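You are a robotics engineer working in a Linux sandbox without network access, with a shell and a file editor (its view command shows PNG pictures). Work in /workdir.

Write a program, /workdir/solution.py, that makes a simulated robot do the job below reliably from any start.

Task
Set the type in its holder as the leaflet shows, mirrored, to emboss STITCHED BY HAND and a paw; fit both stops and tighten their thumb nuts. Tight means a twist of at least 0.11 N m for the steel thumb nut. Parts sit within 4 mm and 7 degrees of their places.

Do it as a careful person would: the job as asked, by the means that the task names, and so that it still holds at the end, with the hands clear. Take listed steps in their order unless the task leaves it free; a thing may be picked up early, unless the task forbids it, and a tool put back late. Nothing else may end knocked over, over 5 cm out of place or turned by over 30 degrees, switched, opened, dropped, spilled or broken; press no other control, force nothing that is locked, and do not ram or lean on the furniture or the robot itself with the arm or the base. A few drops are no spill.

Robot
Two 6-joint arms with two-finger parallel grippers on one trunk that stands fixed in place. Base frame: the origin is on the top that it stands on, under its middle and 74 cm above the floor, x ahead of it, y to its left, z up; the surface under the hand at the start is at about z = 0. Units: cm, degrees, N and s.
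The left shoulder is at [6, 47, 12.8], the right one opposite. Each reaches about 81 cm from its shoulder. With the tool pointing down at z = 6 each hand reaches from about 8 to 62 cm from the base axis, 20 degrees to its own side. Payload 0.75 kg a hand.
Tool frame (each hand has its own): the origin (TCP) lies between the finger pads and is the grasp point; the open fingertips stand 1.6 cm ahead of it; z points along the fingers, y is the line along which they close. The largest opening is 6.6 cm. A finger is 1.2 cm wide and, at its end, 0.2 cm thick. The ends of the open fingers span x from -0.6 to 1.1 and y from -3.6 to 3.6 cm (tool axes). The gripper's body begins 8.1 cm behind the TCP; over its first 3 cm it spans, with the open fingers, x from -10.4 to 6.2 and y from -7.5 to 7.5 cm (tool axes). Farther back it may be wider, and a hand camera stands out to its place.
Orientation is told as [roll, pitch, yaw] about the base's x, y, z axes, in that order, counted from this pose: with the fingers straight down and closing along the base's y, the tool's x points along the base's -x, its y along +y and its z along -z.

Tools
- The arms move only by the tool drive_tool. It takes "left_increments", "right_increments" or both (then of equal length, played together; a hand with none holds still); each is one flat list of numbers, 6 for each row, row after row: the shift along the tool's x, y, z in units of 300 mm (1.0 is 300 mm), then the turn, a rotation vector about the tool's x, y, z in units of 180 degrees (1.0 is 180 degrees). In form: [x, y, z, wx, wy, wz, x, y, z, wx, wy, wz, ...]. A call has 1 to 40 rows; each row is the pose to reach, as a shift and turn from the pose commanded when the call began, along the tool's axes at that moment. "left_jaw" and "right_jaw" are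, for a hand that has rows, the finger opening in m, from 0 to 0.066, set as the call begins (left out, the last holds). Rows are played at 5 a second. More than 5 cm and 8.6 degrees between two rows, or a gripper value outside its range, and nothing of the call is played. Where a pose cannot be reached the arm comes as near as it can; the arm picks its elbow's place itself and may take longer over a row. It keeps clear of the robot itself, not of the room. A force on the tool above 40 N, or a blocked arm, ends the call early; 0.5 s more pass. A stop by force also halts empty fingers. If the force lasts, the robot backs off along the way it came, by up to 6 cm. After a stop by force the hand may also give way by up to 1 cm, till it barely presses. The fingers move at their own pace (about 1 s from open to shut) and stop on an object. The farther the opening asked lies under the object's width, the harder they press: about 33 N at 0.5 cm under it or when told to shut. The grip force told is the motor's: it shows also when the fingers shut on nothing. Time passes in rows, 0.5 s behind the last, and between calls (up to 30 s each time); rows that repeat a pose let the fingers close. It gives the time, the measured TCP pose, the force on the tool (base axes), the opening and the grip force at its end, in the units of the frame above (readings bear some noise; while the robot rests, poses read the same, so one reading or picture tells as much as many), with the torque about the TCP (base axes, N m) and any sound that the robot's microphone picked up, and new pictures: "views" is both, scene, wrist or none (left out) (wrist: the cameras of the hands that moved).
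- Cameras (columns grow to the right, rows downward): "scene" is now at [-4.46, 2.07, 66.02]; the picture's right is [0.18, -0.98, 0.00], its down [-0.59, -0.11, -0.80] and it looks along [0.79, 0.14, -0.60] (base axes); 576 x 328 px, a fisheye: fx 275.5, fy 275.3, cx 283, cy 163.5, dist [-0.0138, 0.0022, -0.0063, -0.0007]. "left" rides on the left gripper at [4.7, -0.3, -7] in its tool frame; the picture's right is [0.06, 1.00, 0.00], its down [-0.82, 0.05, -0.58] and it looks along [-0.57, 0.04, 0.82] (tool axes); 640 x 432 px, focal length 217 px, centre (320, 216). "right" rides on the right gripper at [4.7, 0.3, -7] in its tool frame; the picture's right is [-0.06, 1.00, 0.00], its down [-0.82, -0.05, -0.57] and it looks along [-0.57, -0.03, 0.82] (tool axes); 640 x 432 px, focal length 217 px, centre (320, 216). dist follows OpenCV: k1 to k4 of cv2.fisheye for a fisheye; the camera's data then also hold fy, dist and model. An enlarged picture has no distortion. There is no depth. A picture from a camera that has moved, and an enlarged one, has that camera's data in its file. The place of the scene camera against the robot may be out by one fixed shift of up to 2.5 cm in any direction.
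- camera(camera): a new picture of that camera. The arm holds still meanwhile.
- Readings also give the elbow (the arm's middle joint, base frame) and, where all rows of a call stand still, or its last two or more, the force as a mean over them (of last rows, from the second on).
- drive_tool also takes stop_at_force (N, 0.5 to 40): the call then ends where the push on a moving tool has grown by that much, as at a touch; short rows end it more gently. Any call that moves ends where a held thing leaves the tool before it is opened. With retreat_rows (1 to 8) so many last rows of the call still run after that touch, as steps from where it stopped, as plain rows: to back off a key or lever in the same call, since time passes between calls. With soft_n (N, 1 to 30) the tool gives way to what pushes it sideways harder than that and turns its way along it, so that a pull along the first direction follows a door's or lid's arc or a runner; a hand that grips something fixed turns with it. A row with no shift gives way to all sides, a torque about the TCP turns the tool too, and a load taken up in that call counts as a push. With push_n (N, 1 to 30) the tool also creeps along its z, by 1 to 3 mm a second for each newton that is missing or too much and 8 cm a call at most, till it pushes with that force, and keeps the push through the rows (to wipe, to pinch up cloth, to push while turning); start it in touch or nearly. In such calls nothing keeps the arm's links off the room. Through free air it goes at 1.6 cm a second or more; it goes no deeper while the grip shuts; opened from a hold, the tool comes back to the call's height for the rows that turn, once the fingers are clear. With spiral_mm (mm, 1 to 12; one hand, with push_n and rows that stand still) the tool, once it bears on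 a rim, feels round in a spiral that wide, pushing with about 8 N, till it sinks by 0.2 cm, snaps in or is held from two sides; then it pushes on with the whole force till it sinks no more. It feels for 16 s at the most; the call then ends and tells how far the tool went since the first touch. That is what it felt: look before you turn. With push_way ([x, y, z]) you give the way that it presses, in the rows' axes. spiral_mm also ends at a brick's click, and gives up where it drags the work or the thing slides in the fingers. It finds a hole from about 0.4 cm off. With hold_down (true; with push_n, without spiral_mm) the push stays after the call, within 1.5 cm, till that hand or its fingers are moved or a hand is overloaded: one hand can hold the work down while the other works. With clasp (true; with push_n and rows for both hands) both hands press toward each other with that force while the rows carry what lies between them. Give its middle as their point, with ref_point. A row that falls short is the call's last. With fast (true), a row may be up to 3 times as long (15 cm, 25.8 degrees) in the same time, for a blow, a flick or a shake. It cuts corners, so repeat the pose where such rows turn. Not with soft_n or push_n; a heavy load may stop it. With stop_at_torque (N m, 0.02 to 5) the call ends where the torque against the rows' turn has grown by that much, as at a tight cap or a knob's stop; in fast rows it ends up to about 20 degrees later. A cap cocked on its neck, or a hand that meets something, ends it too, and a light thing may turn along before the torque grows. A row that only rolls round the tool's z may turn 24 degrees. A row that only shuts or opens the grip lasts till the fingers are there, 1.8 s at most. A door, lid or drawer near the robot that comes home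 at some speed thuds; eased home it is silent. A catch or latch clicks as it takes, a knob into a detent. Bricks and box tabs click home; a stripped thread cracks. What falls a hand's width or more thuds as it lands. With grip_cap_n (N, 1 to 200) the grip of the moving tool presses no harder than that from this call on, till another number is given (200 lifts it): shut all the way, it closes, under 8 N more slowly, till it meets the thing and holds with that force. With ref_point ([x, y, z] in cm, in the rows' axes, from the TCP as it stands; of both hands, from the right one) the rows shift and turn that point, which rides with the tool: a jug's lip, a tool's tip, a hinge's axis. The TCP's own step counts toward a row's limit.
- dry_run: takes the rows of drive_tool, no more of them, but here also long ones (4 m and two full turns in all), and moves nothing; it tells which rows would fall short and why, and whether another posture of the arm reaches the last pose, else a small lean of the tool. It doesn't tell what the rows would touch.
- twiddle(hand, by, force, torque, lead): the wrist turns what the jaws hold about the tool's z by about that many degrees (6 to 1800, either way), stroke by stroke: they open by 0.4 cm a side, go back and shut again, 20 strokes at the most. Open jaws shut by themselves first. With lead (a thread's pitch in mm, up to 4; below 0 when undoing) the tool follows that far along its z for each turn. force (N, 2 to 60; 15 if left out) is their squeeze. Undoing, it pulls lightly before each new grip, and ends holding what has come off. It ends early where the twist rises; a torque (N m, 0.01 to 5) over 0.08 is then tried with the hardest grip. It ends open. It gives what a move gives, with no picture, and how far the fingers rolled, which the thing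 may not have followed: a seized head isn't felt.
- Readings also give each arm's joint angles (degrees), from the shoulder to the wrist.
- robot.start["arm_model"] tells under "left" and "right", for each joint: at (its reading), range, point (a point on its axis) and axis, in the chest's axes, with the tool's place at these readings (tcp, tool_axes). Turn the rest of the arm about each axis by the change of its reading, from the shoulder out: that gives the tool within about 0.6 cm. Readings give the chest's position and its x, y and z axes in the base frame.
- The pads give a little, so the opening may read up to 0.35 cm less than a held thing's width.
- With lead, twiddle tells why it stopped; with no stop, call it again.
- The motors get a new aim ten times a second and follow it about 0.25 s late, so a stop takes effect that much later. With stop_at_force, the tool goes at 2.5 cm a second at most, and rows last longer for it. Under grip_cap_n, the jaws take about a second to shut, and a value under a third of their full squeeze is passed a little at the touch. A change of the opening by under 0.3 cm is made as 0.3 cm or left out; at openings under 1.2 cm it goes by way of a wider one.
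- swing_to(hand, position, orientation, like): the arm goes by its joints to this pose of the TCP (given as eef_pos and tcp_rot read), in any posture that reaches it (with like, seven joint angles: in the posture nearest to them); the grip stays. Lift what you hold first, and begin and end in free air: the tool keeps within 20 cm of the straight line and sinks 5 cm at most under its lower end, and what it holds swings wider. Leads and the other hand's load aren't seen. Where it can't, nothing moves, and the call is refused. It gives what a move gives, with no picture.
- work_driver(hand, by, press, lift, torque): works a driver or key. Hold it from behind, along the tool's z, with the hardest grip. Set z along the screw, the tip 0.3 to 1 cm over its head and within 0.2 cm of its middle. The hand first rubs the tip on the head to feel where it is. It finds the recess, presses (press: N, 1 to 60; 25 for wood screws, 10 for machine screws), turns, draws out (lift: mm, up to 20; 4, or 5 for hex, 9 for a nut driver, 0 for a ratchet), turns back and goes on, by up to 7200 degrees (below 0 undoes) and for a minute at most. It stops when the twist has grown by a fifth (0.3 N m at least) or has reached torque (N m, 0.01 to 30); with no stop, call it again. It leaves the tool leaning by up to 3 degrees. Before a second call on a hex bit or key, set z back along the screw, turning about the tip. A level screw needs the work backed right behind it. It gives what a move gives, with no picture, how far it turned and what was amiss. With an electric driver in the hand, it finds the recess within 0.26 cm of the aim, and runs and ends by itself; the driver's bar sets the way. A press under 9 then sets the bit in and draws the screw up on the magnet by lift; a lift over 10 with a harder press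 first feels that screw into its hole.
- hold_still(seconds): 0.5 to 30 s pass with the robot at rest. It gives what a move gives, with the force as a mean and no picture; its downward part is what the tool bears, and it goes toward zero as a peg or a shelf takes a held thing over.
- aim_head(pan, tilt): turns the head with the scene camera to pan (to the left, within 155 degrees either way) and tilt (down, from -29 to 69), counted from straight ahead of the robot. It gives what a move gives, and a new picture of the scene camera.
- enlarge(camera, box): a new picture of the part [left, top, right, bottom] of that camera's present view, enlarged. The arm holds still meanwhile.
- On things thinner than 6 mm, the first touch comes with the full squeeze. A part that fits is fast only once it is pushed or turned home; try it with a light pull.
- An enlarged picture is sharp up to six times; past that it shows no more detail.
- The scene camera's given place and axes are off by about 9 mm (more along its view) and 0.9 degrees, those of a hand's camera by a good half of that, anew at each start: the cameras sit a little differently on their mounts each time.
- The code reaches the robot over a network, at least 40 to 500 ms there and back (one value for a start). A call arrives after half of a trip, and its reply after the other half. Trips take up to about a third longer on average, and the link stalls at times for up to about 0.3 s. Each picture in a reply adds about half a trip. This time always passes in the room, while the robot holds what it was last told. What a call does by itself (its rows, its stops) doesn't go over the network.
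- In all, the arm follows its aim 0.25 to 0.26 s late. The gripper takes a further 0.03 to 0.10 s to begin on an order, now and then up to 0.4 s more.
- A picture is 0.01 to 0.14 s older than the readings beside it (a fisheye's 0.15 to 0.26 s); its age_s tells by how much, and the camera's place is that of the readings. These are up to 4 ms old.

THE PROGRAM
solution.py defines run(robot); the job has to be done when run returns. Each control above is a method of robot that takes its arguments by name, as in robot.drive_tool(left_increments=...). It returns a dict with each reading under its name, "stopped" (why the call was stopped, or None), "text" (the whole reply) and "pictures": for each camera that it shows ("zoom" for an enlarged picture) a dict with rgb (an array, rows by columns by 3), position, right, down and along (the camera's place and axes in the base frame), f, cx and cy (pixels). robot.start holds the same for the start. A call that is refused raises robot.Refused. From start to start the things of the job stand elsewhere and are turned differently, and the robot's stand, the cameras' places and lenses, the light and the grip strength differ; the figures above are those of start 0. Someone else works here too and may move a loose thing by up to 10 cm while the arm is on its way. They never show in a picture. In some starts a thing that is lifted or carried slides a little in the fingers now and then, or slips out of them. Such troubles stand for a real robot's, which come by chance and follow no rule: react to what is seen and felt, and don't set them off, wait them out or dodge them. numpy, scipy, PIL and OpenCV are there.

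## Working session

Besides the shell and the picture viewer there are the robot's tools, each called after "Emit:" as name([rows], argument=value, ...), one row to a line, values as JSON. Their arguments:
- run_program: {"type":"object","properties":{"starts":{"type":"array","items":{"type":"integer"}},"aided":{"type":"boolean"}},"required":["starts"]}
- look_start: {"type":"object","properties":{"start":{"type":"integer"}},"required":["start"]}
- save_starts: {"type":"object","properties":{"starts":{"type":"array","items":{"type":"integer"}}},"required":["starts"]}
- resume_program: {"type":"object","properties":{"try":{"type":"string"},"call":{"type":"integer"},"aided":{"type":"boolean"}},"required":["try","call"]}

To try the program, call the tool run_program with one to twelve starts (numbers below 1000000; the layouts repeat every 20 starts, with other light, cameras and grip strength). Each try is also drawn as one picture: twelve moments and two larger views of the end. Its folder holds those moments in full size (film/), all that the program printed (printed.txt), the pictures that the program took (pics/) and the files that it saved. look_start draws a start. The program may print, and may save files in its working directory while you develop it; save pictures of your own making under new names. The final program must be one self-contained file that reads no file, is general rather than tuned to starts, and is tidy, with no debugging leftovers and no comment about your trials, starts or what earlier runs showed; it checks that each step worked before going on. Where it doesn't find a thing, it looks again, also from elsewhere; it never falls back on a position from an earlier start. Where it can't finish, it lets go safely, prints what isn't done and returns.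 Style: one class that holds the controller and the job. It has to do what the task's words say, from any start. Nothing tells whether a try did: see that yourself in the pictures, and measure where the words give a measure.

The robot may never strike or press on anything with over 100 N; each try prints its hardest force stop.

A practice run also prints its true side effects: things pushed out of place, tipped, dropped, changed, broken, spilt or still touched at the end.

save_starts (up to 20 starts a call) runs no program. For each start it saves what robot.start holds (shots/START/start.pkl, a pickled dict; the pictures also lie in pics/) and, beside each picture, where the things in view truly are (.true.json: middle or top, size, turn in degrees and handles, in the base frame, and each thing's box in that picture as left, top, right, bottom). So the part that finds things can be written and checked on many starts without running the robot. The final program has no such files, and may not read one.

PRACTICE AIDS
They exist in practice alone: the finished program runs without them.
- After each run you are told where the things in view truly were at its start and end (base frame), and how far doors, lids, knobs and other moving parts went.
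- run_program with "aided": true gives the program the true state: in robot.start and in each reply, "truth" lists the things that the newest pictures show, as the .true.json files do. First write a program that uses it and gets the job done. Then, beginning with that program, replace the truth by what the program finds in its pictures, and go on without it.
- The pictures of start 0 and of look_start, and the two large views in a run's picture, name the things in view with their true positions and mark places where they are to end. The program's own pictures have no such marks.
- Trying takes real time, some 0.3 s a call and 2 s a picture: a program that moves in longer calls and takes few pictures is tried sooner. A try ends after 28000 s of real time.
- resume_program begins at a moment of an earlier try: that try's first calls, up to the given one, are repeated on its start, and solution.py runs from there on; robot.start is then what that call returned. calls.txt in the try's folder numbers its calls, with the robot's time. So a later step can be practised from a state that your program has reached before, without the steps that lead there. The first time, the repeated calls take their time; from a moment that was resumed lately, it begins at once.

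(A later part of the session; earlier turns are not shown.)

```bash
cd /workdir && cat src/h_job.py src/d_calibrate.py src/f_plan.py
```

```text
    # ------------------------------------------------------------ the job

    def prepare(self):
        """Calibrate both arms, and find the holder, the furniture and the parts."""
        self.sightings, self.parts, self.leads = [], [], []
        for arm in self.arms:
            arm.zero = np.zeros(6)
            self.swing(arm, self.posture(arm, shift(26, 38 * arm.side, 22) @ DOWN))
        for arm in self.arms:
            self.travel(arm, shift(*self.random.normal((12, 20 * arm.side), .5), 13) @ DOWN)
            self.calibrate_mount(arm)
            self.spot_holder(arm)
            self.map_furniture([self.picture(arm)])
            self.calibrate_joints(arm)
        self.map_furniture([self.picture(arm, (320, 0), 2.3) for arm in self.stations(STATIONS)])
        self.survey(STATIONS)
        self.ready = True

    def stations(self, points):
        """Take each arm in turn to these points on its side of the bench."""
        for arm in sorted(self.arms, key=lambda arm: arm is not self.busy):
            for x, y in points:
                hand = shift(x, y * arm.side, 23) @ DOWN
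                if self.posture(arm, hand, .5) is not None:
                    self.travel(arm, hand, 6.6)
                    yield arm

    def survey(self, points):
        for arm in self.stations(points):
            self.leads += self.scan(arm, self.picture(arm, (320, 0), 2.3))

    def seek(self, place):
        """Look for a missing part: near by at whatever was not made out, then over the whole bench."""
        self.leads = [point for point in self.leads
                      if all(distance(point, centre(part)) > 1.5 or part.score < .8 for part in self.parts)]
        if self.leads:
            self.inspect(self.leads.pop())
            return
        for part in self.parts:
            part.score = min(part.score, .7)
        self.survey(self.random.normal(FURTHER_STATIONS, 1))
        if not any(part.kind == place.kind for part in self.parts):
            self.leads += [centre(part) for part in self.parts if part.score < .8]
            raise RuntimeError('the %s is not in sight' % place.kind)

    def advance(self, place):
        """Do the next thing that brings the right part nearer to a place."""
        def effort(part):
            far = self.nearer_arm(centre(part)) is not self.nearer_arm(carry(self.holder, place.pose[:3, 3]))
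            return lean(part.pose) / 90 + .2 * far - part.score

        if place.found is not None:
            return self.tighten(place)
        strays = [part for part in self.parts if depth(HOLDER, self.holder, [(*centre(part)[:2], .4)]) < 0]
        strays.sort(key=lambda part: centre(part) @ self.holder[:3, 0])
        fitting = [part for part in self.parts if part.kind == place.kind]
        unread = [part for part in self.parts if part.kind in PLAIN and place.kind in WIDTHS]
        queue = strays + sorted(fitting or unread, key=effort)
        if not queue:
            return self.seek(place)
        part = self.inspect(centre(queue[0]), queue[0])
        if part is None:
            return self.look_round(centre(queue[0]))
        if not strays and part.kind != place.kind and lean(part.pose) < 45:
            return None
        plan = self.plan(part, place if len(strays) < 2 else None)
        self.fetch(part, plan)
        if plan.goal is not None:
            return self.set_aside(plan.arm, plan.goal)
        return {'stop': self.set_stop, 'nut': self.set_nut}.get(place.kind, self.set_type)(plan.arm, place)

    def review(self):
        """Look at the filled places again; return those that are not right even at a second look."""
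        wrong = []
        for place in [place for place in self.places if place.found is not None]:
            point, kept = carry(self.holder @ place.pose, PARTS[place.kind].middle), place.found
            for again in range(3):
                if again or distance(self.camera(self.busy)[:, 3], point) > 6:
                    self.visit(point, 15)
                if self.seated(self.busy, place, .4) or not place.done and place.found is not kept:
                    place.found = place.pose if place.done else place.found
                    break
            else:
                wrong.append(place)
        return wrong

    def free_hand(self):
        """Get the working arm clear, and rid of its load; return the points where a part may now lie."""
        arm = self.busy
        points = [carry(self.tool(arm), (0, 0, TIP))]
        if not self.holds(arm):
            arm.load = None
            self.set_jaw(arm, np.clip(arm.gap + 1, 3.2, 6.6))
        self.regain(arm)
        if self.holds(arm):
            points = [carry(arm.load.origin, (0, 0, TIP))]
            self.put_back(arm)
        arm.load = None
        return points

    def recover(self):
        """After a setback, look again at the holder, at what is in it and at the scene of the trouble."""
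        points = self.free_hand()
        self.spot_holder(self.busy)
        for point in points:
            self.look_round(point)
        self.mend()

    def mend(self):
        """Reopen the places that are not right, as far as no nut holds their row shut."""
        for place in self.review():
            nut = next(other for other in self.places[-2:] if other.pose[1, 3] == place.pose[1, 3])
            if place is nut and not nut.done:
                nut.found = None
            elif nut.found is None and place.found is not None:
                self.reopen(place)

    def work(self):
        """Take the next step of the job."""
        place = next(place for place in self.places if not place.done)
        if place.kind == 'stop' and not self.proofread:
            self.mend()
            self.proofread = True
        elif self.draws < 5 and not self.workable(level(self.holder), .9):
            self.draw_holder()
        else:
            self.advance(place)

    def finish(self):
        """Let go of everything, look over the work once more and take the hands away."""
        self.free_hand()
        for place in self.review():
            place.done = False
        self.park(self.busy)

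    def persist(self, step, times=3):
        """Try a step until it goes without a setback; tell whether it did."""
        for _ in range(times):
            try:
                step()
                return True
            except (RuntimeError, ValueError, IndexError, cv2.error, self.robot.Refused) as setback:
                print('Setback:', setback)
                self.setbacks += 1
        return False

    def run(self):
        """Fill the places in their order, starting over from what is seen after each setback."""
        if self.persist(self.prepare):
            for _ in range(400):
                if all(place.done for place in self.places) or self.setbacks > 24:
                    break
                if not self.persist(self.work, 1):
                    self.persist(self.recover)
            self.persist(self.finish)
        undone = [place.kind for place in self.places
                  if not place.done or place.kind == 'nut' and place.twist < TIGHT]
        print('Not done: ' + ', '.join(undone) if undone else 'The type is set and both nuts are tight.')

    # ------------------------------------------------------------ calibration

    def calibrate_mount(self, arm):
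        """Find where the camera truly sits on the hand from the outlines of the fingers."""
        lever = np.eye(6)
        lever[:3, :3] = lever[3:, 3:] = arm.mount[:3, :3]
        lever[:3, 3:] = np.cross(arm.mount[:3, 3], arm.mount[:3, :3].T).T
        looseness = lever @ np.diag([.5, .5, .7, .01, .01, .01]) ** 2 @ lever.T
        looks = []
        for jaw, zoom, reach in ((6.6, 1, .8), (6.6, 2, .3), (4.2, 3, .2), (2.2, 3, .2), (3.2, 2, .1)):
            if jaw != arm.jaw:
                self.set_jaw(arm, jaw)
                self.take(self.robot.hold_still(seconds=.5))
            view = self.picture(arm, arm.lens.centre, zoom)
            if zoom == 1:
                arm.cast = colour_cast(view.rgb[:len(view.rgb) // 2])
            view.camera, view.rgb = np.eye(4), np.minimum(view.rgb, 110)
            looks.append((view, finger_model(arm.gap), reach))
        for offset in [np.zeros(3), *np.random.default_rng(0).normal(0, (.4, .4, .7), (40, 3))]:
            hand, prior, covers = shift(*offset) @ inverse(arm.mount), looseness, []
            for view, fingers, reach in looks:
                found = fit(view, fingers, hand, prior, reach=reach, tries=60)
                hand, prior, covers = found.pose, 1.5 * found.cov, covers + [found.cover]
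            if np.mean(covers) > .75:
                arm.mount = inverse(hand)
                return
        raise RuntimeError('the %s camera does not make out its fingers' % arm.name)

    def spot_holder(self, arm):
        """Find the holder anywhere in front of the robot, and which way round it lies."""
        x, y = self.random.normal((29, 4 * arm.side), 1)
        self.travel(arm, shift(x, y, 21) @ turn('y', -8) @ DOWN, 6.6)
        evidence = chart([self.picture(arm)], 1.2, lambda red, blue: np.sign(blue + .1))
        evidence[:, int((47 - BENCH[0] + BENCH_HALF[0]) * CHART_SCALE):] = 0
        guess = best_rectangle(evidence, (19, 9.4), range(0, 180, 5))
        guesses = [guess @ turn('z', yaw) @ shift(x) for yaw in (0, 180) for x in (-1.2, 0, 1.2)]
        if self.ready:
            guesses = [where for where in guesses if where[:3, 0] @ self.holder[:3, 0] > 0] + [self.holder]
        found = search(self.close_up(arm, guess[:3, 3], 24), self.lettered(), guesses,
                       spread(1., 1., 3, 4), self.in_hand(arm), 1.5, 150)
        if found.cover < .35:
            raise RuntimeError('the holder is not to be seen')
        self.holder = level(found.pose)

    def sight(self, sighting, doubt):
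        """Measure the holder in a kept picture, starting from the present calibration."""
        arm, view = sighting.arm, sighting.view
        hand = self.forward(arm, sighting.read + arm.zero)[0]
        view.camera = hand @ arm.mount
        found = search(view, HOLDER, [self.holder @ shift(doubt * x) for x in (-1.2, 0, 1.2)],
                       doubt ** 2 * spread(1., 1., 3, 4), [(finger_model(6.6), hand)], 1.5 * doubt, 100)
        sighting.seen = inverse(view.camera) @ found.pose
        error = 4 * found.cov + spread(.06, .06, .12, .12)
        sighting.weight = np.linalg.cholesky(np.linalg.inv(error)).T * (found.cover > .4)

    def adjust_zeros(self):
        """Find the joints' zero errors that best explain all sightings of the holder."""
        def misses(x):
            zeros, holder = {'left': x[:6], 'right': x[6:12]}, shift(*x[12:14]) @ turn('z', x[14])
            out = [x[:12] / np.tile([1.2, .6, .6, 2.5, 1.5, 2.5], 2)]
            for s in self.sightings:
                camera = self.forward(s.arm, s.read + zeros[s.arm.name])[0] @ s.arm.mount
                out.append(s.weight @ untwist(inverse(camera @ s.seen) @ holder))
            return np.concatenate(out)

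        x = np.r_[self.arms[0].zero, self.arms[1].zero, self.holder[:2, 3], heading(self.holder)]
        result = least_squares(misses, x, loss='soft_l1', f_scale=2, max_nfev=15)
        self.arms[0].zero, self.arms[1].zero = result.x[:6], result.x[6:12]
        self.holder = shift(*result.x[12:14]) @ turn('z', result.x[14])

    def calibrate_joints(self, arm):
        """Look at the holder from all round to learn by how much the joints' readings are off."""
        views = ((26, 0, 0), (18, -60, 0), (18, 60, 0), (17, 0, 14), (30, 40, 18), (17, -40, 9))
        sightings = []
        for (height, yaw, back), doubt in zip(views, (1, 1, .7, .4, .4, .4)):
            self.move(arm, self.overlook(arm, self.holder[:3, 3] + [0, 0, 1], height, yaw, back))
            sightings.append(Record(arm=arm, read=arm.read, view=self.close_up(arm, self.holder[:3, 3], 21)))
            self.sight(sightings[-1], doubt)
            self.sightings.append(sightings[-1])
            self.adjust_zeros()
        for doubt in (.4, .25):
            for sighting in sightings:
                self.sight(sighting, doubt)
            self.adjust_zeros()

    # ------------------------------------------------------------ planning

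    def clearance(self, hand, gap, but=None):
        """How far the gripper stays from the bench and from what stands on it."""
        gripper = gripper_model(round(gap, 1))
        near = around(self.fixtures() + self.pieces(but), hand[:, 3], 20)
        return min(carry(hand, gripper.corners)[:, 2].min(),
                   *(separation(gripper, hand, shape, where) for shape, where in near))

    def reaches(self, arm, hand):
        """Whether an arm can come down to a pose from the height at which it travels."""
        return all(self.posture(arm, where, 1) is not None for where in (raised(hand), hand))

    def pick_up(self, arm, part, where, grip):
        """How an arm would take a part with this grip, and the room that it has; None if it cannot reach."""
        hand, width = where @ grip, girth(part.kind, grip)
        tried = any((abs(untwist(inverse(hand) @ other)) < np.repeat([.6, .15], 3)).all()
                    for other in self.failed_grips)
        if tried or hand[2, 2] > -.6 or not self.reaches(arm, hand):
            return None
        for play in (.6, .4, .25):
            room = min(self.clearance(hand, width + 2 * play, part), .6 * play)
            if room > .5 * play:
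                break
        return Record(arm=arm, pose=where, grip=grip, opening=width + 2 * play, room=room, goal=None)

    def plan_setting(self, part, place):
        """The best way to take a part straight to its place, or None."""
        if place is None or part.kind != place.kind or lean(part.pose) > 35:
            return None
        options = []
        for arm in self.arms:
            for rank, grip in enumerate(setting_grips(part.kind)):
                goal = self.holder @ place.pose @ grip
                if not self.reaches(arm, goal) or self.clearance(goal, girth(part.kind, grip) + .4, part) < .1:
                    continue
                for plan in (self.pick_up(arm, part, part.pose @ twin, grip) for twin in twins(part.kind)):
                    if plan and plan.room > .14:
                        roll = abs(self.posture(arm, goal)[5] - self.posture(arm, plan.pose @ grip)[5])
                        away = distance(goal[:, 3], arm.points[1]) + distance(plan.pose[:, 3], arm.points[1])
                        merit = plan.room - roll / 4000 - away / 500 - .05 * rank
                        options.append((merit + self.random.normal(0, .015), plan))
                if part.kind == 'nut':
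                    break
        return max(options, key=lambda option: option[0])[1] if options else None

    def free_spots(self, part):
        """Points on the mat and the boards with room round them, the roomiest first."""
        taken = np.vstack([centre(other) for other in self.parts if other is not part]
                          + [carry(self.holder, box(np.linspace(-9, 9, 7), (-4, 0, 4), (0,)))])
        spots = []
        for x, y in product(range(14, 42, 2), range(-34, 35, 2)):
            heights = {self.ground(point) for point in ring(x, y, 0, 3.5, 6)}
            room = np.linalg.norm(taken[:, :2] - (x, y), axis=1).min()
            if len(heights) == 1 and room > 4.5 and all(distance((x, y), arm.points[1]) > 25 for arm in self.arms):
                spots.append((min(room, 11) - distance((x, y), centre(part)) / 30, (x, y, heights.pop())))
        return [point for _, point in sorted(spots, reverse=True)]

    def put_down(self, arm, part, grip, rest, spots, useful=lambda where: True):
        """A pose at one of the spots in which an arm can set down a part so held, or None."""
        hand, gap = rest @ grip, girth(part.kind, grip) + 1.2
        if hand[2, 2] > -.6 or abs(hand[2, 1]) > .3 or carry(hand, gripper_model(2.).corners)[:, 2].min() < .1:
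            return None
        for spot in [spot for spot in spots if distance(spot, arm.points[1]) < 55][:12:3]:
            goals = [shift(*spot) @ turn('z', yaw) @ rest for yaw in range(0, 360, 30)]
            for goal in sorted(goals, key=lambda goal: (goal @ grip)[0, 0]):
                if self.reaches(arm, goal @ grip) and self.clearance(goal @ grip, gap, part) > .1 and useful(goal):
                    return goal
        return None

    def plan_shift(self, part, spots, rests, least, useful=lambda where: True):
        """A way to set a part down elsewhere in one of these resting poses, with this much room, or None."""
        arms = sorted(self.arms, key=lambda arm: distance(arm.points[1], centre(part)))
        failures = 0
        for grip, arm in product(other_grips(part), arms):
            fitting = [rest for rest in rests if (rest @ grip)[2, 2] < -.6]
            plan = fitting and self.pick_up(arm, part, part.pose, grip)
            for rest in fitting if plan and plan.room >= least and failures < 12 else ():
                plan.goal = self.put_down(arm, part, grip, rest, spots, useful)
                if plan.goal is not None:
                    return plan
                failures += 1
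        return None

    def plan(self, part, place):
        """The next step for a part: to its place, or upright, or to where one of these can be done."""
        def promising(where):
            actual, part.pose = part.pose, where
            step = self.plan_shift(part, spots, better, max(least, .12)) or self.plan_setting(part, place)
            part.pose = actual
            return step is not None

        spots, now = self.free_spots(part), disorder(part.kind, part.pose)
        shared = [spot for spot in spots if all(distance(spot, arm.points[1]) < 55 for arm in self.arms)]
        better = [rest for rest in resting_poses(part.kind) if disorder(part.kind, rest) < now]
        alike = [rest for rest in resting_poses(part.kind) if disorder(part.kind, rest) == now]
        plan = (self.plan_setting(part, place) or self.plan_shift(part, spots, better, .3)
                or self.plan_shift(part, spots, better, .18))
        for least in (.3, .2, .1, 0, -.1, -.2):
            plan = (plan or self.plan_shift(part, spots if better else shared, alike, least, promising)
                    or self.plan_shift(part, spots, better + alike, least))
        if not plan:
            self.failed_grips.clear()
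            raise RuntimeError('the fingers cannot get at the %s' % part.kind)
        return plan
```

```bash
cd /workdir && cat src/a_geom.py src/b_models.py
```

```text
# ---------------------------------------------------------------- rigid motions

def pose(rot=None, at=(0, 0, 0)):
    m = np.eye(4)
    if rot is not None:
        m[:3, :3] = rot
    m[:3, 3] = at
    return m


def shift(x=0., y=0., z=0.):
    return pose(at=(x, y, z))


def twist(v):
    """The pose given by a shift and a rotation vector in radians."""
    return pose(cv2.Rodrigues(np.array(v[3:], float))[0], v[:3])


def untwist(m):
    return np.r_[m[:3, 3], Rotation.from_matrix(m[:3, :3]).as_rotvec()]


def turn(axis, degrees):
    return twist(np.eye(6)[3 + 'xyz'.index(axis)] * np.radians(degrees))


def inverse(m):
    return pose(m[:3, :3].T, -m[:3, :3].T @ m[:3, 3])


def carry(m, points):
    return np.asarray(points) @ m[:3, :3].T + m[:3, 3]


def heading(m):
    return np.degrees(np.arctan2(m[1, 0] - m[0, 1], m[0, 0] + m[1, 1]))


def level(m, height=0.):
    """The pose that stands upright at this height, with the same place and heading."""
    return shift(*m[:2, 3], height) @ turn('z', heading(m))


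def lean(m):
    return np.degrees(np.arccos(np.clip(m[2, 2], -1, 1)))


def spread(xy, z, tilt, yaw, where=np.eye(4)):
    """Covariance of a pose in its own axes, from deviations in the bench's axes."""
    axes = np.kron(np.eye(2), where[:3, :3])
    return axes.T @ np.diag(np.r_[xy, xy, z, np.radians([tilt, tilt, yaw])] ** 2) @ axes


def box(xs, ys, zs):
    return [(x, y, z) for x in xs for y in ys for z in zs]


def ring(x, y, z, radius, count=24):
    angles = np.arange(count) * 2 * np.pi / count
    return [(x + radius * np.cos(a), y + radius * np.sin(a), z) for a in angles]


DOWN = turn('y', 180)


# ---------------------------------------------------------------- edge models

def model(bodies, outlines=()):
    """Convex bodies, and closed lines on level faces, as short edges with their two faces."""
    edges, hulls = [], []
    for body in bodies:
        hull = ConvexHull(body)
        planes = hull.equations
        hulls.append(np.unique(planes.round(6), axis=0))
        for i, (triangle, others) in enumerate(zip(hull.simplices, hull.neighbors)):
            for k, j in enumerate(others):
                if j > i and planes[i, :3] @ planes[j, :3] < .9999:
                    sharp = planes[i, :3] @ planes[j, :3] < .87
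                    edges.append((*hull.points[np.delete(triangle, k)], planes[[i, j]], sharp))
    for line, up in outlines:
        line = np.array(line, float)
        faces = np.array([[0, 0, up, -up * line[0, 2]]] * 2)
        edges += [(a, b, faces, True) for a, b in zip(line, np.roll(line, -1, 0))]
    pieces = []
    for a, b, faces, sharp in edges:
        n = int(np.ceil(np.linalg.norm(b - a) / .8))
        pieces += [(a + (b - a) * k / n, (b - a) / n, faces, sharp) for k in range(n)]
    start, run, faces, sharp = map(np.array, zip(*pieces))
    corners = np.vstack(bodies)
    return Record(start=start, run=run, faces=faces, sharp=sharp, hulls=hulls, bodies=bodies, corners=corners,
                  middle=(corners.min(0) + corners.max(0)) / 2, size=np.ptp(corners, axis=0))


def project(view, points):
    """Pixels of points given in the camera's frame."""
    return points[..., :2] / points[..., 2:] * view.f + view.centre


def hidden(points, eye, hulls):
    """Which points have one of the convex bodies between them and the eye."""
    covered = np.zeros(len(points), bool)
    for planes in hulls:
        near = points @ planes[:, :3].T + planes[:, 3] + .004
        far = planes[:, :3] @ eye + planes[:, 3] + .004
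        cut = near / np.where(near == far, 1e-9, near - far)
        enter = np.where((near > 0) & (far <= 0), cut, 0).max(1)
        leave = np.where((near <= 0) & (far > 0), cut, 1).min(1)
        covered |= (enter < leave) & ~((near > 0) & (far > 0)).any(1)
    return covered


def visible_edges(view, shape, where, covers=(), step=10):
    """Points along the edges in sight: place in the model, pixel, direction, length in pixels."""
    seen = inverse(view.camera) @ where
    eye = inverse(seen)[:3, 3]
    front = shape.faces[..., :3] @ eye + shape.faces[..., 3] > 0
    ends = carry(seen, [shape.start, shape.start + shape.run])
    use = (front.any(1) != front.all(1)) | (front.all(1) & shape.sharp)
    use &= ends[..., 2].min(0) > 1.5
    a, b = project(view, ends[:, use])
    length = np.linalg.norm(b - a, axis=1) + 1e-9
    count = np.clip(np.round(length / step), 1, 30).astype(int)
    edge = np.repeat(np.arange(len(count)), count)
    part = (np.arange(len(edge)) - (np.cumsum(count) - count)[edge] + .5) / count[edge]
    points = shape.start[use][edge] + part[:, None] * shape.run[use][edge]
    pixels = project(view, carry(seen, points))
    keep = ((pixels > 3) & (pixels < np.array(view.rgb.shape[1::-1]) - 3)).all(1)
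    keep[keep] = ~hidden(points[keep], eye, shape.hulls)
    for other, place in covers:
        into = inverse(place) @ where
        keep[keep] = ~hidden(carry(into, points[keep]), carry(into, eye), other.hulls)
    edge = edge[keep]
    return points[keep], pixels[keep], ((b - a) / length[:, None])[edge], (length / count)[edge]


def edge_peaks(view, pixels, along, length, reach, blur):
    """The five strongest steps in colour across each edge point: offsets and strengths."""
    if blur not in view.blurred:
        view.blurred[blur] = cv2.GaussianBlur(np.log(view.rgb + np.float32(25)), (0, 0), blur)
    across = along[:, ::-1] * [-1, 1]
    grid = (pixels[:, None, None] - .5
            + np.arange(-reach - 1, reach + 2)[:, None, None] * across[:, None, None]
            + np.linspace(-.35, .35, 3)[:, None] * (along * length[:, None])[:, None, None])
    grid = grid.reshape(len(pixels), -1, 2).astype(np.float32)
    tone = cv2.remap(view.blurred[blur], grid, None, cv2.INTER_LINEAR, None, cv2.BORDER_REPLICATE)
    tone = tone.reshape(len(pixels), -1, 3, 3).mean(2)
    slope = (tone[:, 2:] - tone[:, :-2]) / 2
    slope = np.sqrt(slope.mean(2) ** 2 + 3 * slope.var(2)) * blur
    a, b, c = slope[:, :-2], slope[:, 1:-1], slope[:, 2:]
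    peak = np.where((b > a) & (b >= c), b, 0)
    best = np.argsort(-peak, 1)[:, :5]
    a, b, c, peak = (np.take_along_axis(v, best, 1) for v in (a, b, c, peak))
    offset = best + 1 - reach + np.clip((a - c) / (2 * (a - 2 * b + c) - 1e-9), -.5, .5)
    return offset, peak ** 2 / (peak ** 2 + .02 ** 2), across


def fit(view, shape, guess, prior, covers=(), reach=.4, tries=24):
    """Lay a model's edges on those of a picture, searching `reach` cm round the guess."""
    stiffness = np.linalg.inv(prior)
    where, found = guess, Record(pose=guess, cover=0., support=0., cov=prior, count=0)
    random, widest = np.random.default_rng(0), None
    for stage in range(3):
        points, pixels, along, length = visible_edges(view, shape, where, covers)
        if len(points) < 8:
            break
        seen = inverse(view.camera) @ where
        local = carry(seen, points)
        widest = widest or np.clip(reach * view.f / np.median(local[:, 2]), 5, 70)
        window = int(widest * (4 / widest) ** (stage / 2) + .5)
        sharpness = max(1., window / 7)
        offset, strength, across = edge_peaks(
            view, pixels, along, length, window, max(1, int(sharpness / 2)))
        pull = np.c_[across, -(across * local[:, :2]).sum(1) / local[:, 2]]
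        pull = (pull * view.f / local[:, 2:]) @ seen[:3, :3]
        pull = np.c_[pull, np.cross(points, pull)]
        share = np.minimum(length / 10, 1) / 3
        moved = untwist(inverse(guess) @ where)
        scatter = np.linalg.inv(stiffness + pull.T @ pull / len(pull) / (window / 2.5) ** 2)
        moves = random.normal(size=(tries // (1 + 2 * stage) + 1, 6)) @ np.linalg.cholesky(scatter).T
        moves[0] = 0
        outer = (pull[:, :, None] * pull[:, None]).reshape(-1, 36)
        for sigma in [*np.geomspace(max(window / 3, sharpness), sharpness, 7), sharpness]:
            miss = offset - (moves @ pull.T)[..., None]
            match = strength * np.exp(-miss ** 2 / (2 * sigma ** 2))
            total = match.sum(2)
            weight = share * total / (total + .3) / sigma ** 2
            normal = (weight @ outer).reshape(-1, 6, 6) + stiffness
            drive = (weight * (match * miss).sum(2) / (total + 1e-9)) @ pull
            moves += np.linalg.solve(normal, (drive - (moves + moved) @ stiffness)[..., None])[..., 0]
        match = match.max(2)
        strain = (((moves + moved) @ stiffness) * (moves + moved)).sum(1)
        k = np.argmax(np.log1p(match / .3) @ share - strain / 2)
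        where = where @ twist(moves[k])
        found = Record(pose=where, cover=match[k] @ share / share.sum(), support=match[k] @ share,
                       cov=np.linalg.inv(normal[k]), count=len(points))
    return found


def search(view, shape, guesses, prior, covers=(), reach=.4, tries=24):
    """The best of the fits from several guesses."""
    return max((fit(view, shape, guess, prior, covers, reach, tries) for guess in guesses),
               key=lambda found: found.cover)


def rectify(view, plane, half, scale):
    """The picture as it falls on a pose's x-y plane, `half` cm each way, `scale` pixels a cm."""
    seen = inverse(view.camera) @ plane
    size = np.round(2 * scale * np.array(half)).astype(int)
    lens = np.array([[view.f, 0, view.centre[0] - .5], [0, view.f, view.centre[1] - .5], [0, 0, 1]])
    grid = np.array([[1, 0, (1 - size[0]) / 2], [0, 1, (1 - size[1]) / 2], [0, 0, scale]])
    fine = int(np.clip(view.f / seen[2, 3] / scale + .5, 1, 5))
    finer = np.array([[1, 0, (1 - fine) / 2], [0, 1, (1 - fine) / 2], [0, 0, fine]])
    flat = cv2.warpPerspective(view.rgb, lens @ seen[:3, [0, 1, 3]] @ grid @ finer,
                               tuple(size * fine), flags=cv2.INTER_LINEAR | cv2.WARP_INVERSE_MAP)
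    return cv2.resize(flat, tuple(size), interpolation=cv2.INTER_AREA)


def on_plane(view, pixels, height):
    """Where the rays through these pixels meet a level plane."""
    pixels = np.atleast_2d(pixels)
    rays = np.c_[(pixels - view.centre) / view.f, np.ones(len(pixels))] @ view.camera[:3, :3].T
    eye = view.camera[:3, 3]
    return eye + rays * (height - eye[2]) / np.minimum(rays[:, 2:], -1e-3)


def depth(shape, where, points):
    """How far the nearest of the points lies outside a model; below zero it is inside."""
    local = carry(inverse(where), points)
    return min((local @ planes[:, :3].T + planes[:, 3]).max(1).min() for planes in shape.hulls)


def separation(a, where_a, b, where_b):
    """How far two models are apart at least; below zero they may overlap."""
    def beyond(corners, planes):
        return (corners @ planes[:, :3].T + planes[:, 3]).min(0).max()

    into = inverse(where_b) @ where_a
    mine = [(carry(into, body), planes) for body, planes in zip(a.bodies, a.hulls)]
    theirs = [(carry(inverse(into), body), planes) for body, planes in zip(b.bodies, b.hulls)]
    return min(max(beyond(one[0], other[1]), beyond(other[0], one[1])) for one, other in product(mine, theirs))


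def distance(a, b):
    """The distance between two points as seen from above."""
    return np.hypot(a[0] - b[0], a[1] - b[1])


def around(things, point, reach):
    """Those of the things, each a model with its pose, that may come within reach of a point."""
    return [(shape, where) for shape, where in things
            if distance(carry(where, shape.middle), point) < reach + np.linalg.norm(shape.size) / 2]


# ---------------------------------------------------------------- the things of the job

ROWS = ((2.2, ('S', 'T', 'I', 'T', 'C', 'H', 'E', 'D')),
        (-2.2, ('B', 'Y', 'space', 'H', 'A', 'N', 'D', 'paw')))
WIDTHS = dict(S=1.5, T=1.5, I=1.0, C=1.6, H=1.6, E=1.4, D=1.6, B=1.4, Y=1.5, A=1.6, N=1.6,
              paw=1.6, space=.8)
# The mirrored letters as they stand on the type, in tenths of a mm; a bar parts two outlines.
LETTERS = dict(
    S='-33,-72 -53,-57 -61,-38 -61,-24 -56,-10 -37,7 6,18 17,23 24,30 25,41 17,50 -1,53 -21,48 '
      '-30,34 -57,39 -54,51 -43,65 -28,73 -3,76 30,71 47,58 53,47 54,25 41,4 26,-5 -21,-18 '
      '-29,-25 -31,-34 -27,-45 -12,-51 9,-51 19,-48 28,-40 33,-30 60,-35 58,-47 45,-63 27,-73 0,-76',
    T='-14,-75 -14,51 -60,51 -60,75 60,75 60,51 14,51 14,-75',
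    I='-16,-75 -16,75 16,75 16,-75',
    C='-23,-73 -49,-58 -64,-33 -40,-23 -31,-39 -18,-48 -3,-51 18,-45 29,-33 36,-12 36,11 31,31 '
      '20,45 -3,52 -22,47 -38,28 -63,35 -52,56 -36,69 -16,75 10,75 36,66 52,51 60,37 65,15 '
      '65,-14 57,-41 37,-64 13,-74',
    H='-65,-75 -65,75 -33,75 -33,15 33,15 33,75 65,75 65,-75 33,-75 33,-11 -33,-11 -33,-75',
    E='-55,-75 -55,-51 27,-51 27,-12 -45,-12 -45,12 27,12 27,50 -51,50 -51,75 55,75 55,-75',
    D='-36,-63 -56,-40 -64,-16 -64,19 -52,47 -34,64 -15,72 2,75 65,75 65,-75 -5,-75 | '
      '-5,-49 10,-51 34,-51 34,50 5,50 -10,46 -25,34 -34,5 -31,-21 -21,-39',
    B='-37,-68 -50,-55 -56,-36 -54,-18 -42,-2 -28,4 -39,12 -46,22 -48,46 -34,68 -15,75 55,75 '
      '55,-75 -13,-75 | -19,23 -4,15 29,15 29,52 -3,52 -19,45 -22,33 | '
      '-25,-44 -7,-51 29,-51 29,-8 -2,-8 -20,-12 -29,-27',
    Y='-14,-75 -14,-14 -60,75 -31,75 0,13 31,75 60,75 14,-14 14,-75',
    A='-65,-75 -17,75 17,75 65,-75 37,-75 24,-37 -24,-37 -37,-75 | 18,-12 0,49 -18,-12',
    N='-65,-75 -65,75 -37,75 -37,-38 28,75 65,75 65,-75 37,-75 37,38 -28,-75')
PAW = ((0, -.3, .39), (-.2, .5, .17), (.2, .5, .17), (-.51, .15, .16), (.51, .15, .16))
GLYPHS, PLAIN = [*LETTERS, 'paw'], (1.0, 1.4, 1.5, 1.6)
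SHOULDER, FACE, SPACE_TOP, STOP_TOP, NUT_TOP = 2.15, 2.3, 1.9, .95, 1.12
BED, RAIL_TOP, WALL, STUD, STUD_TOP = .8, 1.6, 8.14, -7.19, 2.7
BOARD_TOP = .8
TIP = 1.6


def slug(width, height):
    """The body of a piece of type, with its bevelled foot."""
    x = width / 2
    return box((-x, x), (-1, 1), (.15, height)) + box((.1 - x, x - .1), (-.9, .9), (0,))


def glyph(kind):
    if kind == 'paw':
        return [np.array(ring(x, y, FACE, radius, 12)) for x, y, radius in PAW]
    return [np.array([[*map(int, point.split(',')), 100 * FACE] for point in line.split()]) / 100
            for line in LETTERS[kind].split('|')]


def part_models():
    shapes = {kind: model([slug(WIDTHS[kind], SHOULDER)], [(line, 1) for line in glyph(kind)])
              for kind in GLYPHS}
    shapes.update({width: model([slug(width, SHOULDER)]) for width in PLAIN})
    shapes['space'] = model([slug(WIDTHS['space'], SPACE_TOP)])
    side = [(-.99, .52), (-.93, .74), (-.77, .9), (-.55, .96), (3.31, .96), (3.38, .89)]
    shapes['stop'] = model([[(x, k * y, z) for x, y in side for k in (-1, 1) for z in (0, STOP_TOP)]],
                           [(ring(0, 0, z, .345, 16), up) for z, up in ((0, -1), (STOP_TOP, 1))])
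    profile = ((0, .94), (.07, 1.01), (NUT_TOP - .07, 1.01), (NUT_TOP, .94))
    shapes['nut'] = model([[point for z, radius in profile for point in ring(0, 0, z, radius)]],
                          [(ring(0, 0, z, .435), up) for z, up in ((0, -1), (NUT_TOP, 1))])
    return shapes


def holder_model():
    length, width = 9.33, 4.58
    bodies = [box((-length, length), (-width, width), (0, BED)),
              box((WALL, length), (-width, width), (BED, RAIL_TOP))]
    for a, b in ((-width, -3.24), (-1.16, 1.16), (3.24, width)):
        bodies.append(box((-4.5, WALL), (a, b), (BED, RAIL_TOP - .2))
                      + box((-4.5, WALL), (a + .11, b - .11), (RAIL_TOP,)))
    for y, _ in ROWS:
        bodies.append(ring(STUD, y, BED, .3, 16) + ring(STUD, y, STUD_TOP - .09, .3, 16)
                      + ring(STUD, y, STUD_TOP, .21, 16))
    return model(bodies)


def finger_section(gap, rise, side):
    """The corners of a finger's cross-section, `rise` above its tip, in the tool's frame."""
    return box((-.25 - .363 * rise, .75 + .187 * rise),
               (side * (gap / 2 + .1 * rise), side * (gap / 2 + .157 + .468 * rise)), (TIP - rise,))


def finger_model(gap):
    """Both fingers; only the edges near their tips are straight enough to be fitted."""
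    shape = model([finger_section(gap, 0, side) + finger_section(gap, 7, side) for side in (-1, 1)])
    tips = shape.start[:, 2] + shape.run[:, 2] / 2 > TIP - 3
    shape.start, shape.run, shape.faces = shape.start[tips], shape.run[tips], shape.faces[tips]
    shape.sharp = np.zeros(tips.sum(), bool)
    return shape


@lru_cache
def gripper_model(gap):
    """The fingers, and with a margin round them their rail, the camera and its counterpart."""
    return model([finger_section(gap, 0, side) + finger_section(gap, 7, side) for side in (-1, 1)]
                 + [box((-3.5, 3.5), (-8.2, 8.2), (-7.4, -20)), box((0, 6.5), (-3, 3), (-6.6, -12)),
                    box((-10.8, 0), (-3.2, 3.2), (-9.6, -14))])


PARTS = part_models()
HOLDER = holder_model()
BOARD = model([box((-13.5, 13.5), (-12.5, 12.5), (0, BOARD_TOP))])
LEAFLET = model([box((0, 18), (-21.3, 21.3), (0,)) + box((17,), (-21.3, 21.3), (33,))])
TRUNK = model([ring(0, 0, 0, 6, 12) + ring(0, 0, 60, 6, 12)]
              + [ring(6, y, 0, 11, 8) + box((-8, 14), (y - 9, y + 9), (0, 20)) for y in (-47, 47)])
MAT_HUES = (-.19, -.17)
BENCH, BENCH_HALF, CHART_SCALE = np.array([35., 0.]), np.array([25., 56.]), 5
```

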